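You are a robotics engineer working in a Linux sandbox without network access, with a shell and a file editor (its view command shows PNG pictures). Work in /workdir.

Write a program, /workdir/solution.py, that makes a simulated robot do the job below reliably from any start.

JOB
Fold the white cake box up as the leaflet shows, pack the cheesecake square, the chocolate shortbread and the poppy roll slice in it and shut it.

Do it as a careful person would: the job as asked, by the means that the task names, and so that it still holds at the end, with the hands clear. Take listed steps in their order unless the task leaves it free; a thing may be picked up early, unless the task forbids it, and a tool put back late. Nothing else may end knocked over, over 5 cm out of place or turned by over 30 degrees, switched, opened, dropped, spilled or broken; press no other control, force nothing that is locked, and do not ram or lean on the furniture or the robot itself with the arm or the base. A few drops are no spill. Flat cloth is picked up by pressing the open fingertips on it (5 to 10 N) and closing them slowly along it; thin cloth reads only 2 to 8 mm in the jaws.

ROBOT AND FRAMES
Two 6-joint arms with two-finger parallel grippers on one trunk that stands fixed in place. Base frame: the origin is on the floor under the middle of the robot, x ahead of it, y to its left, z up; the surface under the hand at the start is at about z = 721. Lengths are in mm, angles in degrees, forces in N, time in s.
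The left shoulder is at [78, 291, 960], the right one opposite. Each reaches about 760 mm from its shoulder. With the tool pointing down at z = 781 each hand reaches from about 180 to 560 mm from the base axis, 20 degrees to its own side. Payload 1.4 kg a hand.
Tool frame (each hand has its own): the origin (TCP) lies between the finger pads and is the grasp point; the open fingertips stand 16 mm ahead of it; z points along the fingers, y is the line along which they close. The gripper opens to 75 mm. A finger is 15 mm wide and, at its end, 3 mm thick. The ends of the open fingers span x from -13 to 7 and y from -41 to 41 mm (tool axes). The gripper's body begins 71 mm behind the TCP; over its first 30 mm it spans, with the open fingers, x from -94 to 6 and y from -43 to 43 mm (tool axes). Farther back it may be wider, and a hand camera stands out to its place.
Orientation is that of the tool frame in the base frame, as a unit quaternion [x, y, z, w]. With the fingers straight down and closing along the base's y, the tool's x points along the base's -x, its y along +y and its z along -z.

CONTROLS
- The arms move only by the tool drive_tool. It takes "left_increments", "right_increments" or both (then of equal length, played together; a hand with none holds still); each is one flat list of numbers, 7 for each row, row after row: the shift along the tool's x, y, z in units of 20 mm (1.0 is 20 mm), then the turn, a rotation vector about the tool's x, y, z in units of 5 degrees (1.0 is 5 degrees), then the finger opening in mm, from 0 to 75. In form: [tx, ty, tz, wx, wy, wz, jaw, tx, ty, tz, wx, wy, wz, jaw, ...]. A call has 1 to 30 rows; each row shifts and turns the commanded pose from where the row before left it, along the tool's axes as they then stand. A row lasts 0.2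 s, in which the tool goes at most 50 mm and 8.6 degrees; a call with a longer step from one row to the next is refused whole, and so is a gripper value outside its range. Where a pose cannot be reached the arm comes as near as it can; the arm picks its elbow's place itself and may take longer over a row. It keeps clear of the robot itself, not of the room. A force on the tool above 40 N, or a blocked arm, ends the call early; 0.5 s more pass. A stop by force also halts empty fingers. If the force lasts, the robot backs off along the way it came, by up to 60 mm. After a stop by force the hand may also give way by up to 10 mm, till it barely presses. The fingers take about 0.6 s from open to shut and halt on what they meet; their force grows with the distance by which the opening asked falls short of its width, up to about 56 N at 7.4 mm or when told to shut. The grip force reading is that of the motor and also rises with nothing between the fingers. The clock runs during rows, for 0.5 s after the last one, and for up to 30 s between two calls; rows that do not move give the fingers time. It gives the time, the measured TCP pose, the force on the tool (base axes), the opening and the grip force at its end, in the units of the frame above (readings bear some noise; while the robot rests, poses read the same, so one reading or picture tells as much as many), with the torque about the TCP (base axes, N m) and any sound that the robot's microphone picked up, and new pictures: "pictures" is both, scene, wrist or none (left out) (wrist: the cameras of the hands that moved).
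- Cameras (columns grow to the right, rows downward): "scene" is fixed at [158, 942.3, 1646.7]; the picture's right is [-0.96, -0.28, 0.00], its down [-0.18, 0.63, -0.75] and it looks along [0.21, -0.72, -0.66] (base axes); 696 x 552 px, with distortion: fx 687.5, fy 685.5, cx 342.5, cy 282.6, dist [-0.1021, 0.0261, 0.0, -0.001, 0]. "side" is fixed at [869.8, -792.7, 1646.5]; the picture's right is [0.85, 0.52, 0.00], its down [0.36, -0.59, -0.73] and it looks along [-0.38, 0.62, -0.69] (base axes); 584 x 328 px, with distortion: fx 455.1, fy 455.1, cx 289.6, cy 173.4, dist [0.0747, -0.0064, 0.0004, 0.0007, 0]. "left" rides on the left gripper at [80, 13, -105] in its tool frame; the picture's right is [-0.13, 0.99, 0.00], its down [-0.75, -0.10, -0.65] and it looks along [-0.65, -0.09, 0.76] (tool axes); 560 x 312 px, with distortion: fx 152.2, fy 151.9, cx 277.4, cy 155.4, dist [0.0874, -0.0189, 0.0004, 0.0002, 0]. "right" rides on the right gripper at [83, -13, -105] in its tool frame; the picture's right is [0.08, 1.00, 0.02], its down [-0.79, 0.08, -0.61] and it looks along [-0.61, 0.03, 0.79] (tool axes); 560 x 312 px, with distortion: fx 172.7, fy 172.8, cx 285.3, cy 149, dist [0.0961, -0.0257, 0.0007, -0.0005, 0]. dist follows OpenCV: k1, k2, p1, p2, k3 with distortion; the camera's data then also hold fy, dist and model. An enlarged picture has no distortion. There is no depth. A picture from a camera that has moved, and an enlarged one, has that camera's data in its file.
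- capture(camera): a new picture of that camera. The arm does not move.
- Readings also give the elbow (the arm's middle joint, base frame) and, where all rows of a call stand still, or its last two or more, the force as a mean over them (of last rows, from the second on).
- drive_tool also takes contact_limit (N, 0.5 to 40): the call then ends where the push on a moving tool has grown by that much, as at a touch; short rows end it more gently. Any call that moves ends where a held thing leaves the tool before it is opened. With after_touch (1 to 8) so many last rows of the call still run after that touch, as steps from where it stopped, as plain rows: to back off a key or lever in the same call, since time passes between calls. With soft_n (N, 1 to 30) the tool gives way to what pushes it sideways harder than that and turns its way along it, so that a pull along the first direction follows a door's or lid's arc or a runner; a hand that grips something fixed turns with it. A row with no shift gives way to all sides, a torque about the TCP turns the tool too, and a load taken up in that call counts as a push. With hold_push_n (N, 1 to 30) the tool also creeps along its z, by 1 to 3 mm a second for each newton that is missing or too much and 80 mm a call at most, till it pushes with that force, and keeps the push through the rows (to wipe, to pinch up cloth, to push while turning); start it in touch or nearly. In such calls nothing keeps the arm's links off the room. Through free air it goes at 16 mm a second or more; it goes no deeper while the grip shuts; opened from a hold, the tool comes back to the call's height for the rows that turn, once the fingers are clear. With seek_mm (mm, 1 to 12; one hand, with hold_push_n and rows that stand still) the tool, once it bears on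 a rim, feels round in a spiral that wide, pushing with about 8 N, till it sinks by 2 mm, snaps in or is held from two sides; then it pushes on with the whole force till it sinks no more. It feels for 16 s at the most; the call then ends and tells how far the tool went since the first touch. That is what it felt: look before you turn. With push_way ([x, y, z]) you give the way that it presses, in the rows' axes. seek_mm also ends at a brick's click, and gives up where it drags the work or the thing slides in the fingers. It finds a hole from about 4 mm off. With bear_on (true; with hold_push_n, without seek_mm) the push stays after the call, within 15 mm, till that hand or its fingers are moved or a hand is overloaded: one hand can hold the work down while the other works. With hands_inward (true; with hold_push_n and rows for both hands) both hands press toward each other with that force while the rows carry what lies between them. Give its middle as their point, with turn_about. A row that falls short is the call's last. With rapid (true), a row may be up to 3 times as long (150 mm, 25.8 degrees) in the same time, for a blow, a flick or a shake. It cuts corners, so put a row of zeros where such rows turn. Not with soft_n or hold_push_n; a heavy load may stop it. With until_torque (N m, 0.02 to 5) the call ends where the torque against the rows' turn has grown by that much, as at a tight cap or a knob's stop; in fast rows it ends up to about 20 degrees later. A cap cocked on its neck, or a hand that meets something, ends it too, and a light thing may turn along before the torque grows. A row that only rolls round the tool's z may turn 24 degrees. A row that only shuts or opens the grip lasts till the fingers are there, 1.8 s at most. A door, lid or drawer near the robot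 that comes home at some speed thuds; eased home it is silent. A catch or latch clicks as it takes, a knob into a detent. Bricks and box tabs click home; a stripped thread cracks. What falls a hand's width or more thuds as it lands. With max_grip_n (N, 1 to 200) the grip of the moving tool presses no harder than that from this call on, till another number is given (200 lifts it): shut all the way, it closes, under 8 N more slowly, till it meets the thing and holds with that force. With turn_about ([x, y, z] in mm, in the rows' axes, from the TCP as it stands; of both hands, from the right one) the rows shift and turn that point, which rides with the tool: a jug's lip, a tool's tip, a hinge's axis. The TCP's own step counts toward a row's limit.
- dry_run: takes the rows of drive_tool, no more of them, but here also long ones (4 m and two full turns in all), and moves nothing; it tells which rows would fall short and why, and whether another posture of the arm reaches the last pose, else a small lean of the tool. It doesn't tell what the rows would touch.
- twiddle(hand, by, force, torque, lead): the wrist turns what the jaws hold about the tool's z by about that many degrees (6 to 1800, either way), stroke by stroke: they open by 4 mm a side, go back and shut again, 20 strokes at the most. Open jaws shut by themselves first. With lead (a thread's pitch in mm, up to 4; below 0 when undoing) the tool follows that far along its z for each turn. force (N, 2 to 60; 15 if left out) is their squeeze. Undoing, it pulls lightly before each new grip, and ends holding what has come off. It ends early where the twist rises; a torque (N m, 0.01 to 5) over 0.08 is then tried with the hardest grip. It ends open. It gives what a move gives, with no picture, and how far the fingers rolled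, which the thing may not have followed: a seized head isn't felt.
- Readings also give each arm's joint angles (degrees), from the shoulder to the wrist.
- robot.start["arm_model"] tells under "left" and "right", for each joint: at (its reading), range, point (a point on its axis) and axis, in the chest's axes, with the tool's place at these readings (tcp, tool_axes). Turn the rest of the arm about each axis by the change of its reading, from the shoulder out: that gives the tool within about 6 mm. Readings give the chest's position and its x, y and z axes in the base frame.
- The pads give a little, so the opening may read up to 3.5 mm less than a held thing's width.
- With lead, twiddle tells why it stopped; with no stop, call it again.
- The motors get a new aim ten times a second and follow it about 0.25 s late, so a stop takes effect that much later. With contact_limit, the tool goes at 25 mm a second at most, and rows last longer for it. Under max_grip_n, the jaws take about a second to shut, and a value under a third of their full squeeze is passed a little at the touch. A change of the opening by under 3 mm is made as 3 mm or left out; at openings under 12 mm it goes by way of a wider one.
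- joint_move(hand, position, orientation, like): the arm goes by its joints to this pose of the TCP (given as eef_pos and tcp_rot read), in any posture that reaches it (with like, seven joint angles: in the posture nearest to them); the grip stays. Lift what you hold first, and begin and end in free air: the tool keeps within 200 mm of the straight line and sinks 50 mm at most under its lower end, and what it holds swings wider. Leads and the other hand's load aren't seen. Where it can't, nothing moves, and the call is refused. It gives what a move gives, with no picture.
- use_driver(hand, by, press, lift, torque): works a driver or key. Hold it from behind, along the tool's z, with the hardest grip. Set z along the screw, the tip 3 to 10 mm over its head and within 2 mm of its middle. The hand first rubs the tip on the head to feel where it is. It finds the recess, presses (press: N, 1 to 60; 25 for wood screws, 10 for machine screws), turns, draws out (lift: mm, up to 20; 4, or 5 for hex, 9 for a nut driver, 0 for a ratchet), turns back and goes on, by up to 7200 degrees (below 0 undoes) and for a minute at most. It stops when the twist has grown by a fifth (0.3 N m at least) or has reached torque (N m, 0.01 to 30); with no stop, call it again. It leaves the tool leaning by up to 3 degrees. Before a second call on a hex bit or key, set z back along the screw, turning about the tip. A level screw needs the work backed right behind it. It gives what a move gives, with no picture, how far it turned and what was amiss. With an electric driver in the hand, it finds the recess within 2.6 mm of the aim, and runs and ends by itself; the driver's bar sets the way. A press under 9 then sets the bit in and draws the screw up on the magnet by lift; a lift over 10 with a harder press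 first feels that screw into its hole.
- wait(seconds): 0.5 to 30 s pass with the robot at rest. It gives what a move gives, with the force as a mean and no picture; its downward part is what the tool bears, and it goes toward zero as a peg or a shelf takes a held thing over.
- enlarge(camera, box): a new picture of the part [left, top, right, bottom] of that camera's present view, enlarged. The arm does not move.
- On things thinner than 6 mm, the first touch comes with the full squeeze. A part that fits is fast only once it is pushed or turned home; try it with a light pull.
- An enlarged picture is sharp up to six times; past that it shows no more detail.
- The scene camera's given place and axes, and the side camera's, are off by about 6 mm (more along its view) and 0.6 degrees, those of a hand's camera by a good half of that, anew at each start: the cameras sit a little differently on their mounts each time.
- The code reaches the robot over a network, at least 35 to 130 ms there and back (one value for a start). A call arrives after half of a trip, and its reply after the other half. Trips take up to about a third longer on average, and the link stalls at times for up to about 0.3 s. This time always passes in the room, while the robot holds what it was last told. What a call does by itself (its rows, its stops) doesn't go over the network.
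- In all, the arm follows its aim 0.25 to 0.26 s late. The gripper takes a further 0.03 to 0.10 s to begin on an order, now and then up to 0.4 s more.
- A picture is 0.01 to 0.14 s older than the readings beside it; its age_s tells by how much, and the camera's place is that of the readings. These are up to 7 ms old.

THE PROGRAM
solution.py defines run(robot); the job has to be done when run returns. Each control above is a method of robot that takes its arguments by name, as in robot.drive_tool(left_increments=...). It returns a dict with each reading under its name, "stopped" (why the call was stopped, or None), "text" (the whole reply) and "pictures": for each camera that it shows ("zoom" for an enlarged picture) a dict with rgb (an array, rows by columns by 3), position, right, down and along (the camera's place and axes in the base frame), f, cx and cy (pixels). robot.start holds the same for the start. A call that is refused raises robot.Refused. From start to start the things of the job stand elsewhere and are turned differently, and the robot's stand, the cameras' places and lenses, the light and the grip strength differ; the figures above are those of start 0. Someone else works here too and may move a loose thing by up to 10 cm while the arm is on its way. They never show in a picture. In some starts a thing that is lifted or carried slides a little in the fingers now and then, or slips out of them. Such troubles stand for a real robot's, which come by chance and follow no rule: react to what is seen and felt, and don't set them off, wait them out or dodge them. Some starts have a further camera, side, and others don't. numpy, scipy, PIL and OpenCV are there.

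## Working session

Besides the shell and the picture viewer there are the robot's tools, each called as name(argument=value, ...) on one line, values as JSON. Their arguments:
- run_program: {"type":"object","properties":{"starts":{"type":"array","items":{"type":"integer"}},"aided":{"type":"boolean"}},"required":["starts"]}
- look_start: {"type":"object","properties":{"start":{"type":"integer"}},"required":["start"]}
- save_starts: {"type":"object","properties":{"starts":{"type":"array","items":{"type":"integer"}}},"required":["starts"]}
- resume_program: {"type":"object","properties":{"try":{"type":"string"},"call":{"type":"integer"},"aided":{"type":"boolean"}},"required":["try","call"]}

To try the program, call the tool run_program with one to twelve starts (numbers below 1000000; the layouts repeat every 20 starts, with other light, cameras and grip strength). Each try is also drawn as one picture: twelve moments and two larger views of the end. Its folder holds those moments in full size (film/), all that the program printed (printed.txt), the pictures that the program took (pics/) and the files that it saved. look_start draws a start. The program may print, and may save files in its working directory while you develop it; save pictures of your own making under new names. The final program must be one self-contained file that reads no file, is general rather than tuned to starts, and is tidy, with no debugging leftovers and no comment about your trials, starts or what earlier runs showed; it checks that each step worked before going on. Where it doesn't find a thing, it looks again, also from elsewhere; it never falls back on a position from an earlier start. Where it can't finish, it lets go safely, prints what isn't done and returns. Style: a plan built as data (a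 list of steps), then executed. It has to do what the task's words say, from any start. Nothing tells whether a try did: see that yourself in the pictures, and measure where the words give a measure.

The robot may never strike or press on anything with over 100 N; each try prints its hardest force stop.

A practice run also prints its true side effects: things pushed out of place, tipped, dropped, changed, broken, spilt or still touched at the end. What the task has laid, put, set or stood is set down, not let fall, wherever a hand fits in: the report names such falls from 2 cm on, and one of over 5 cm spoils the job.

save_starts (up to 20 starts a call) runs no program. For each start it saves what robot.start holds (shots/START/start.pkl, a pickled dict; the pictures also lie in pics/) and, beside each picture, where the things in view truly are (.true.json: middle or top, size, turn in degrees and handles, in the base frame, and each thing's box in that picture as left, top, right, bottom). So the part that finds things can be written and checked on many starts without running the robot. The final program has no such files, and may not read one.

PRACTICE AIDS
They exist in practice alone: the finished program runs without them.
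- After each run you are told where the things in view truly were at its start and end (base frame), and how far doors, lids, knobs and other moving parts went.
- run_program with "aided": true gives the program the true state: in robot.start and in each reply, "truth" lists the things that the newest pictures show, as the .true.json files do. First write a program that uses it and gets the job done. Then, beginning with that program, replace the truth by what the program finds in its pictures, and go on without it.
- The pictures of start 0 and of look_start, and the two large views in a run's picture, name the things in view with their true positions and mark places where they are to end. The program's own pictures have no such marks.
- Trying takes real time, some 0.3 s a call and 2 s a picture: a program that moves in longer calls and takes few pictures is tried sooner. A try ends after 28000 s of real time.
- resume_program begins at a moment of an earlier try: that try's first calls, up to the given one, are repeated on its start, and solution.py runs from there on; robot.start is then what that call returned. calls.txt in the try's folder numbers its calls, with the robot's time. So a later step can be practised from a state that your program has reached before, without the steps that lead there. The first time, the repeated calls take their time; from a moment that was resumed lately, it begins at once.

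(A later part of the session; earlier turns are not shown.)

```bash
cd /workdir && wc -l src/*.py && cat mk && cat lg
```

```text
  116 src/10_geom.py
  189 src/20_arm.py
  145 src/30_box.py
   48 src/35_room.py
  207 src/40_rig.py
  127 src/50_view.py
  138 src/52_eyes.py
  121 src/54_room.py
  150 src/56_look.py
  223 src/58_hands.py
  325 src/60_fold.py
  107 src/65_pack.py
   83 src/70_plan.py
 1979 total
#!/usr/bin/env python3
"""mk 'CFG dict' [run call]"""
import sys,glob,pickle,base64
s=''.join(open(f).read() for f in sorted(glob.glob('/workdir/src/*.py'))+['/workdir/exp/dbg.py','/workdir/exp/h1.py'])
ck=None
if len(sys.argv)>2: ck=base64.b64encode(pickle.load(open(glob.glob(f'/workdir/runs/{sys.argv[2]}*/d.pkl')[0],'rb'))['cks'][int(sys.argv[3])]).decode()
import os
if os.environ.get("X"): s+=open(f"/workdir/exp/{os.environ[chr(88)]}.py").read()
s+=f"CFG=dict({sys.argv[1] if len(sys.argv)>1 else ''})\nCK={ck!r}\n"; compile(s,'solution.py','exec'); open('/workdir/solution.py','w').write(s)
#!/usr/bin/env python3
"""lg run [from_call [to_call]] : compact log"""
import sys,glob,re
a=int(sys.argv[2]) if len(sys.argv)>2 else 0; b=int(sys.argv[3]) if len(sys.argv)>3 else 9999
for p in sorted(glob.glob(f'/workdir/runs/{sys.argv[1]}*')):
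    o=p[14:]; n=0
    for l in open(p+'/log.txt'):
        m=re.search(r'#(\d+)',l); n=int(m[1]) if m else n
        if (l.startswith('    #') and len(sys.argv)<5 and 'stopped' not in l) or not a<=n<=b or l.startswith('merit 12'): continue
        l=re.sub(r"cpu\d+|the | off| table|chosen|'|\.0\b|,(?= )|look",'',l.rstrip()).replace('left','L').replace('right','R')[:200]
        o+=('\n' if l.startswith(('#','    #','END')) else ' ')+re.sub(' +',' ',l.strip())
    print(o if len(o)<5000 else o[:1500]+"\n...CUT...\n"+o[-3400:])
```

```bash
cd /workdir && cat src/10_geom.py src/20_arm.py src/30_box.py src/35_room.py
```

```text
import re
from collections import namedtuple
from contextlib import suppress
from copy import copy
from functools import partial
from itertools import combinations, product

import cv2
import numpy as np
from scipy.ndimage import distance_transform_edt, map_coordinates
from scipy.spatial import cKDTree
from scipy.spatial.distance import cdist
from scipy.spatial.transform import Rotation

HANDS = ("left", "right")
X, Y, Z = np.eye(3)


# ---------------------------------------------------------------- geometry

def vec(*a):
    return np.array(a, float)


def unit(v):
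    v = np.asarray(v, float)
    return v / (np.linalg.norm(v) or 1.)


def skew(a):
    return np.array([[0, -a[2], a[1]], [a[2], 0, -a[0]], [-a[1], a[0], 0]])


def rot(axis, deg):
    k, t = skew(unit(axis)), np.radians(deg)
    return np.eye(3) + np.sin(t) * k + (1 - np.cos(t)) * k @ k


def spin(axis, angles):
    """Rotation matrices about one unit axis for an array of angles in radians."""
    k, t = skew(axis), np.asarray(angles)[..., None, None]
    return np.eye(3) + np.sin(t) * k + (1 - np.cos(t)) * (k @ k)


def rotvec(R):
    w = vec(R[2, 1] - R[1, 2], R[0, 2] - R[2, 0], R[1, 0] - R[0, 1]) / 2
    s, c = np.linalg.norm(w), (np.trace(R) - 1) / 2
    if c < -0.99:
        return Rotation.from_matrix(R).as_rotvec()
    return w if s < 1e-9 else w * np.arctan2(s, c) / s


def turn(w):
    """Rotation matrix of a rotation vector in radians."""
    size = np.linalg.norm(w)
    return np.eye(3) if size < 1e-12 else rot(w, np.degrees(size))


def pose(p, R=np.eye(3)):
    T = np.eye(4)
    T[:3, :3], T[:3, 3] = R, p
    return T


def inv(T):
    return pose(-T[:3, :3].T @ T[:3, 3], T[:3, :3].T)


def apply(T, p):
    return np.asarray(p, float) @ T[:3, :3].T + T[:3, 3]


def about(point, R):
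    return pose(point - R @ point, R)


def twist(x, centre):
    """Shift x[:3] (mm) and turn x[3:] (degrees) about a centre."""
    return pose(x[:3]) @ about(centre, turn(np.radians(x[3:])))


def blend(A, B, s):
    w = rotvec(B[:3, :3] @ A[:3, :3].T)
    return pose(A[:3, 3] + s * (B[:3, 3] - A[:3, 3]), turn(s * w) @ A[:3, :3])


def apart(A, B):
    """Distance (mm) and angle (degrees) between two poses."""
    return (np.linalg.norm(A[:3, 3] - B[:3, 3]),
            np.degrees(np.linalg.norm(rotvec(B[:3, :3] @ A[:3, :3].T))))


def sind(deg):
    return np.sin(np.radians(deg))


def cosd(deg):
    return np.cos(np.radians(deg))


def heading(v):
    return np.degrees(np.arctan2(v[1], v[0]))


def wrap(deg, period=360):
    return (deg + period / 2) % period - period / 2


def by_merit(entry):
    return entry[0]


class Failure(Exception):
    """A step that cannot be carried out."""


# ---------------------------------------------------------------- arms

TIP = vec(0, 0, 16)                                 # middle of the shut fingertips
JOINTS = [0, 1, 3, 4, 5, 6]                         # the readings hold one dummy joint
SQUARE = np.radians([0, 0, 90, 0, 90, 0])           # upper arm upright, the rest level
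STIFFNESS = vec(80, 80, 80, 10, 10, 10)             # N m / rad
STICTION = np.radians([.29, .66, .48, .46, .53, .44])
BACKLASH = np.radians(.18)
LINK_MASS = vec(0, 1.3, .9, .46, .35, .6)
FREE = np.zeros(6)                                  # no push

# Balls (x, y, z, radius) that fill the gripper with its camera, and one finger.
HAND_BALLS = np.array([(x, y, -80, 19) for x in (-5, -42, -79) for y in (-33, 0, 33)] + [
    (-44, 0, -110, 36), (-44, 0, -140, 34), (-44, 0, -170, 38),
    (25, 0, -92, 16), (55, 0, -104, 18), (90, 0, -118, 28)], float)
FINGER_BALLS = np.array([(0, 1, 9, 7), (-3, 2, -2, 9), (-18, 2, -8, 8), (-4, 4, -20, 10),
                         (-32, 4, -25, 10), (-8, 8, -48, 14), (-38, 8, -48, 14),
                         (-66, 8, -54, 14)], float)
FINGERS = 2 * len(FINGER_BALLS)

Way = namedtuple("Way", "pose jaw push", defaults=[FREE])


def downward(azimuth, pitch=0.):
    """Fingers down, tool x toward an azimuth, the tips swung that way by a pitch."""
    return rot(Z, azimuth) @ rot(X, 180) @ rot(Y, pitch)


def placed(point, R, at=TIP):
    """The tool pose that has a point of the tool at a point in space."""
    return pose(np.asarray(point, float) - R @ np.asarray(at, float), R)


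def wrench(T, *pushes):
    """Force and moment about the fingertips of (tool point, force) pairs."""
    return sum(np.r_[f, np.cross(T[:3, :3] @ (np.asarray(p) - TIP), f)] for p, f in pushes)


def hand_balls(T, jaw):
    """Centres and radii of balls that fill the fingers and the hand; T may be a stack."""
    finger = FINGER_BALLS + [0, jaw / 2, 0, 0]
    balls = np.r_[finger, finger * [1, -1, 1, 1], HAND_BALLS]
    return balls[:, :3] @ np.swapaxes(T[..., :3, :3], -1, -2) + T[..., None, :3, 3], balls[:, 3]


class Arm:
    """Kinematics of one arm, with the errors between its readings and the truth."""

    # joint offsets (deg), camera shift (mm) and turn (deg), sag of joints 2 to 5 (deg / N m)
    PRIOR = np.r_[0, -.8, np.zeros(10), .09, .04, .3, -.4]
    SPREAD = np.r_[1.2, 1, 1, 2.5, 2, 3, 4, 3, 4, .4, .4, .4, .05, .05, .25, .5]

    def __init__(self, start, name):
        model = start["arm_model"][name]
        self.name = name
        self.side = 1 if name == "left" else -1
        self.low, self.high = np.radians(np.array(model["range"])[JOINTS]).T
        self.q = np.radians(np.array(model["at"])[JOINTS])
        T, p = pose(start["chest position"]), []
        for i, angle in zip(JOINTS, np.degrees(SQUARE - self.q)):
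            p.append(apply(T, model["point"][i]))
            T = T @ about(np.array(model["point"][i]), rot(model["axis"][i], angle))
        wrist = vec(p[4][0], p[5][1], p[5][2])
        self.foot = vec(p[0][0], p[0][1], p[1][2])
        self.bones = np.diff([self.foot, p[1], p[2], p[3], wrist, apply(T, model["tcp"])], axis=0)
        self.bones[:, 1] = 0
        self.errors = self.PRIOR.copy()
        self.way = np.zeros(6)
        self.read(start)
        self.jaw = min(self.width, 75.)
        self.restart(self.reading)

    def restart(self, command):
        """Take a pose as the one that the motors are aiming at."""
        self.command = command
        self.q_goal = self.ik(command)[0]
        self.trim, self.lead = np.zeros((2, 6))
        self.push = FREE

    def read(self, reply):
        self.reading = pose(reply[self.name + "_eef_pos"],
                            Rotation.from_quat(reply[self.name + "_tcp_rot"]).as_matrix())
        q = np.radians(np.array(reply[self.name + "_joint angles"])[JOINTS])
        T, J = self.jacobian(q)
        q = q + np.linalg.pinv(J[:3]) @ (self.reading[:3, 3] - T[:3, 3])
        self.way = np.clip(self.way + (q - self.q) / BACKLASH, -1, 1)
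        self.q = q
        self.width = reply[self.name + "_width"]
        self.grip = reply[self.name + "_grasp_force"]

    def links(self, q):
        """Tool pose, and a point and the axis of each joint; q may be a stack."""
        d = np.moveaxis(q - SQUARE, -1, 0)
        axes = (-self.side * Z, Y, Y, Y, self.side * Z, -self.side * X)
        bones = (*self.bones[:4], np.zeros(3), self.bones[4])
        R, p = np.eye(3), np.broadcast_to(self.foot, q.shape[:-1] + (3,))
        points, lines = [], []
        for axis, bone, angle in zip(axes, bones, d):
            R = R @ spin(axis, angle)
            points.append(p)
            lines.append(R @ axis)
            p = p + R @ bone
        T = np.zeros(q.shape[:-1] + (4, 4))
        T[..., :3, :3], T[..., :3, 3], T[..., 3, 3] = R @ spin(Y, np.pi / 2), p, 1
        return T, np.stack(points, -2), np.stack(lines, -2)

    def fk(self, q):
        return self.links(q)[0]

    def ik(self, T):
        """Joint angles for a pose or a stack of them, and the degrees left to a limit."""
        T = np.asarray(T)
        R = T[..., :3, :3] @ spin(Y, -np.pi / 2)
        w = T[..., :3, 3] - R @ self.bones[4] - self.foot
        swing = np.arctan2(w[..., 1], w[..., 0])
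        M = spin(Z, -swing) @ R
        dip = (np.arctan2(-M[..., 2, 0], M[..., 0, 0]) + np.pi / 2) % (2 * np.pi) - np.pi / 2
        shoulder, upper, fore, neck = self.bones[:4, 0] - 1j * self.bones[:4, 2]
        span = np.hypot(w[..., 0], w[..., 1]) - 1j * w[..., 2] - shoulder - neck * np.exp(1j * dip)
        cosine = (abs(span) ** 2 - abs(upper) ** 2 - abs(fore) ** 2) / abs(2 * upper * fore)
        elbow = np.arccos(np.clip(cosine, -1, .99)) - np.angle(fore / upper)
        lift = np.angle(span / (upper + fore * np.exp(1j * elbow)))
        q = SQUARE + np.stack([-self.side * swing, lift, elbow, dip - lift - elbow,
                               self.side * np.arcsin(np.clip(M[..., 1, 0], -1, 1)),
                               self.side * np.arctan2(M[..., 1, 2], M[..., 1, 1])], -1)
        spare = np.degrees(np.minimum(q - self.low, self.high - q)).min(-1)
        return q, np.minimum(spare, (abs(upper) + abs(fore) - abs(span)) / 2.5)

    def spare(self, poses):
        return self.ik(poses)[1].min()

    def jacobian(self, q, at=np.zeros(3)):
        T, points, axes = self.links(q)
        return T, np.r_[np.cross(axes, apply(T, at) - points).T, axes.T]

    def weight(self, q):
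        """Torque of gravity at each joint."""
        T, p, axes = self.links(q)
        centres = np.array([p[0], *(p[1:4] + p[2:5]) / 2, *apply(T, [[-44, 0, -131], [-40, 0, -90]])])
        mass = np.cumsum(LINK_MASS[::-1])[::-1]
        lever = np.cumsum((LINK_MASS[:, None] * centres)[::-1], 0)[::-1] - mass[:, None] * p
        return 9.81e-3 * (lever[:, 0] * axes[:, 1] - lever[:, 1] * axes[:, 0])

    def bend(self, q, way=0., errors=None, push=FREE):
        """True joint angles less the read ones."""
        errors = self.errors if errors is None else errors
        load = self.weight(q)
        sag = np.r_[0, errors[12:16], 0] * load
        if push.any():
            torque = self.jacobian(q, TIP)[1].T @ push / 1000
            load, sag = load - torque, sag - vec(.04, .04, .04, .2, .2, .2) * torque
        return np.radians(errors[:6] + sag) + BACKLASH * np.clip(load / .05 - way, -1, 1)

    @property
    def pose(self):
        """Where the tool truly is."""
        return self.fk(self.q + self.bend(self.q, self.way, push=self.push))

    @property
    def goal(self):
        """Where the tool was last sent."""
        return self.fk(self.q_goal + self.bend(self.q_goal, push=self.push))

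    def balls(self, q, jaw):
        """Centres and radii of balls that fill fingers, hand and arm; q may be a stack."""
        T, p, axes = self.links(q)
        centres, radii = hand_balls(T, jaw)
        shoulder, elbow, neck, wrist = (p[..., i:i + 1, :] for i in (1, 2, 3, 4))
        crook = elbow + .24 * np.cross(neck - elbow, axes[..., 2:3, :])
        s = np.linspace(0, 1, 6)[:, None]
        return (np.concatenate([centres, wrist + 48 * self.side * axes[..., 4:5, :],
                                crook + s * (neck - crook), elbow + s[:4] * (shoulder - elbow)], -2),
                np.r_[radii, 38, [40] * 6, [45] * 4])

    def aim(self, way):
        """The commanded pose that takes the hand to a true pose, where it gives a push."""
        q, spare = self.ik(way.pose)
        if spare < 0:
            note("out of reach", self.name, float(spare), np.degrees(q))
        q = np.clip(q, self.low, self.high)
        q = q - self.bend(q - self.bend(q), push=way.push)
        self.lead = np.clip(self.lead + (q - self.q_goal) / np.radians(.15), -1, 1)
        self.q_goal, self.push, self.jaw = q, way.push, float(np.clip(way.jaw, 0, 75))
        give = self.jacobian(q, TIP)[1].T @ way.push / 1000 / STIFFNESS
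        aim = np.clip(q + give + self.trim + .85 * STICTION * self.lead,
                      self.low + [.03, .03, .33, .03, .03, .03], self.high - .03)
        return self.fk(aim)


# ---------------------------------------------------------------- the box

Panel = namedtuple("Panel", "parent hinge axis outline")
Edges = namedtuple("Edges", "panel point out cut")
CARD = 1.6                                          # thickness
WALL = 52.                                          # height of the walls
ENDS = {1: "far", -1: "near"}


def cut_blank():
    """The blank in its own frame: x across, y toward the front wall, z out of the base."""
    def both(*half):
        return [*half, *((-x, y) for x, y in half[::-1])]

    parts = {
        "base": (None, (0, 0), X, both((86, -89.6), (86, 89.6))),
        "front wall": ("base", (0, 89.6), X, both((86.8, 89.6), (86.8, 141.7))),
        "wall top": ("front wall", (0, 141.7), X, both((83.7, 141.7), (83.7, 146.4))),
        "inner wall": ("wall top", (0, 146.4), X, both(
            (83.6, 146.4), (80.8, 196.6), (66, 196.6), (64, 198.6), (31.5, 198.6), (29.5, 196.6))),
        "back wall": ("base", (0, -89.6), -X, both((86, -141.6), (86, -89.6))),
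        "lid": ("back wall", (0, -141.6), -X, both((82.7, -313.6), (82.7, -141.6))),
        "flap": ("lid", (0, -313.6), -X, both((66.7, -358.6), (78.5, -313.6)))}
    for g, end in ENDS.items():
        def mirrored(*points):
            return [(g * x, y) for x, y in points][::g]

        parts[end + " side"] = ("base", (86 * g, 0), -g * Y, mirrored(
            (86, -87.1), (138, -87.1), (138, 87.2), (86, 87.2)))
        parts[end + " front ear"] = (end + " side", (112 * g, 87.2), X, mirrored(
            (88, 87.2), (136.5, 87.2), (136.5, 127), (126.7, 146.6), (88, 146.6)))
        parts[end + " back ear"] = (end + " side", (112 * g, -87.1), -X, mirrored(
            (88, -144), (126.7, -144), (136.5, -124.4), (136.5, -87.1), (88, -87.1)))
        parts[end + " wing"] = ("lid", (82.6 * g, -228), -g * Y, mirrored(
            (82.6, -309), (127.5, -292), (127.5, -196), (119, -178), (110, -164.5),
            (100.5, -154.5), (91.5, -148.5), (82.6, -146.8)))
    return {name: Panel(parent, vec(*hinge, 0), axis, np.array([(*p, 0) for p in outline], float))
            for name, (parent, hinge, axis, outline) in parts.items()}


def fill(outline, step):
    """Points spread over a flat outline and along its rim."""
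    shape = np.float32(outline[:, :2])
    low, high = shape.min(0), shape.max(0)
    grid = product(*(np.arange(a + step / 2, b, step) for a, b in zip(low, high)))
    inner = [(x, y, 0) for x, y in grid if cv2.pointPolygonTest(shape, (float(x), float(y)), False) > 0]
    rim = [np.linspace(a, b, int(np.linalg.norm(b - a) / step) + 1, endpoint=False)
           for a, b in zip(outline, np.roll(outline, -1, 0))]
    return np.vstack(rim + inner)


def panel_at(points):
    """The number of the panel at some points of the flat blank, or -1."""
    cell = np.clip(np.rint(2 * (points[..., :2] + 400)), 0, len(CHART) - 1).astype(int)
    return CHART[cell[..., 1], cell[..., 0]]


def chart_blank():
    chart = np.full((1600, 1600), -1, np.int16)
    for k, panel in enumerate(PANELS.values()):
        cv2.fillPoly(chart, [np.int32(np.rint(2 * (panel.outline[:, :2] + 400)))], k)
    return chart


def trace_edges(step=5.):
    """Points on the cut edges and creases: panel, place, outward direction, whether cut."""
    found = []
    for k, panel in enumerate(PANELS.values()):
        for a, b in zip(panel.outline, np.roll(panel.outline, -1, 0)):
            out, n = np.cross(unit(b - a), Z), int(np.linalg.norm(b - a) / step)
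            for p in a + (np.arange(n)[:, None] + .5) / max(n, 1) * (b - a):
                beside = NAMES[panel_at(p + .7 * out)] if panel_at(p + .7 * out) >= 0 else ""
                if not beside or PANELS[beside].parent != NAMES[k]:
                    found.append((k, p, out, beside != panel.parent))
    return Edges(*map(np.array, zip(*found)))


def family(name):
    """A panel and all that hang on it."""
    return [name] + [n for child, panel in PANELS.items() if panel.parent == name for n in family(child)]


def width_of(name):
    """Distance from a panel's crease to its free edge."""
    panel = PANELS[name]
    return ((panel.outline - panel.hinge) @ np.cross(Z, panel.axis)).max()


PANELS = cut_blank()
NAMES = list(PANELS)
CHART = chart_blank()
EDGES = trace_edges()
SPECKS = {name: fill(panel.outline, 12) for name, panel in PANELS.items()}


class Box:
    """Where the box is and how far each crease is folded (degrees)."""

    def __init__(self, T, folds=None):
        self.T = T
        self.folds = dict.fromkeys(PANELS, 0.) if folds is None else dict(folds)
        self.frames = {"base": T}

    def folded(self, folds):
        return Box(self.T, {**self.folds, **folds})

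    def legs(self, *stops):
        """For each of some sets of folds, the shapes on the way to it, ten degrees apart."""
        legs, box = [], self
        for folds in stops:
            n = 1 + int(max(abs(angle - box.folds[name]) for name, angle in folds.items()) / 10)
            legs.append([box.folded({name: box.folds[name] + k / n * (angle - box.folds[name])
                                     for name, angle in folds.items()}) for k in range(n + 1)])
            box = legs[-1][-1]
        return legs

    def moved(self, T):
        return Box(T, self.folds)

    def frame(self, name):
        """What takes a panel from the flat blank to its place in the room."""
        if name not in self.frames:
            panel = PANELS[name]
            self.frames[name] = self.frame(panel.parent) @ about(panel.hinge, rot(panel.axis, self.folds[name]))
        return self.frames[name]

    def at(self, name, x, y, z=0.):
        return apply(self.frame(name), [x, y, z])

    def cloud(self, names=NAMES):
        return np.vstack([apply(self.frame(name), SPECKS[name]) for name in names])

    def sight(self, eye, points):
        """How far each point lies behind each panel as seen from an eye; nan beside the panel."""
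        frames = np.array([inv(self.frame(name)) for name in PANELS])
        a = (frames[:, :3, :3] @ eye + frames[:, :3, 3])[:, None]
        rays = (points - eye) @ np.swapaxes(frames[:, :3, :3], 1, 2)
        t = -a[..., 2] / (rays[..., 2] + 1e-9)
        hit = (t > 0) & (panel_at(a + t[..., None] * rays) == np.arange(len(frames))[:, None])
        return np.where(hit, (1 - t) * np.linalg.norm(points - eye, axis=1), np.nan)


FLAT = Box(np.eye(4))




# ---------------------------------------------------------------- the room

CELL = 4.                                           # millimetres to a cell of the table's map
GROUND = np.stack(np.meshgrid(np.arange(0, 860, CELL), np.arange(-700, 760, CELL), [0.], indexing="ij"), -1)[:, :, 0]
LEVELS = np.arange(0, 400, 8.)
SHELF = vec(-200, -440, 795), vec(168, 440, 925)    # what the arms must leave to the robot's body
CHEST = 112.                                        # how far ahead the hands must stay at any height


def cells(points):
    """The map's indices under some points."""
    index = np.clip(np.rint((points - GROUND[0, 0])[..., :2] / CELL), 0, np.array(GROUND.shape[:2]) - 1)
    return tuple(np.moveaxis(index.astype(int), -1, 0))


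def disc(radius):
    return cv2.getStructuringElement(cv2.MORPH_ELLIPSE, (2 * int(radius) + 1,) * 2)


def around(point):
    """Each cell's distance from a point."""
    return np.linalg.norm((GROUND - point)[..., :2], axis=-1)


def from_shelf(points):
    return np.linalg.norm(points - np.clip(points, *SHELF), axis=-1)


def from_body(arm, q, jaw):
    """An arm's distance from the robot's body as the robot reckons it, by its readings; q may be a stack."""
    p, r = arm.balls(q - np.radians(arm.errors[:6]), jaw)
    hand = FINGERS + len(HAND_BALLS)
    return np.minimum((from_shelf(p) - r).min(-1), (p[..., 0] - r - CHEST)[..., :hand].min(-1))


class Room:
    """The table's height, each cell's distance from its near edge, and what stands on it."""

    def __init__(self, table, depth=GROUND[..., 0], heights=None):
        self.table, self.depth = table, depth
        self.distances = np.full((1, 1, 1), 99.) if heights is None else distance_transform_edt(
            LEVELS >= heights[..., None], (CELL, CELL, LEVELS[1]))

    def from_things(self, points):
        index = (points - GROUND[0, 0] - self.table * Z) / (CELL, CELL, LEVELS[1])
        return map_coordinates(self.distances, np.moveaxis(index, -1, 0), order=1, mode="nearest")
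```

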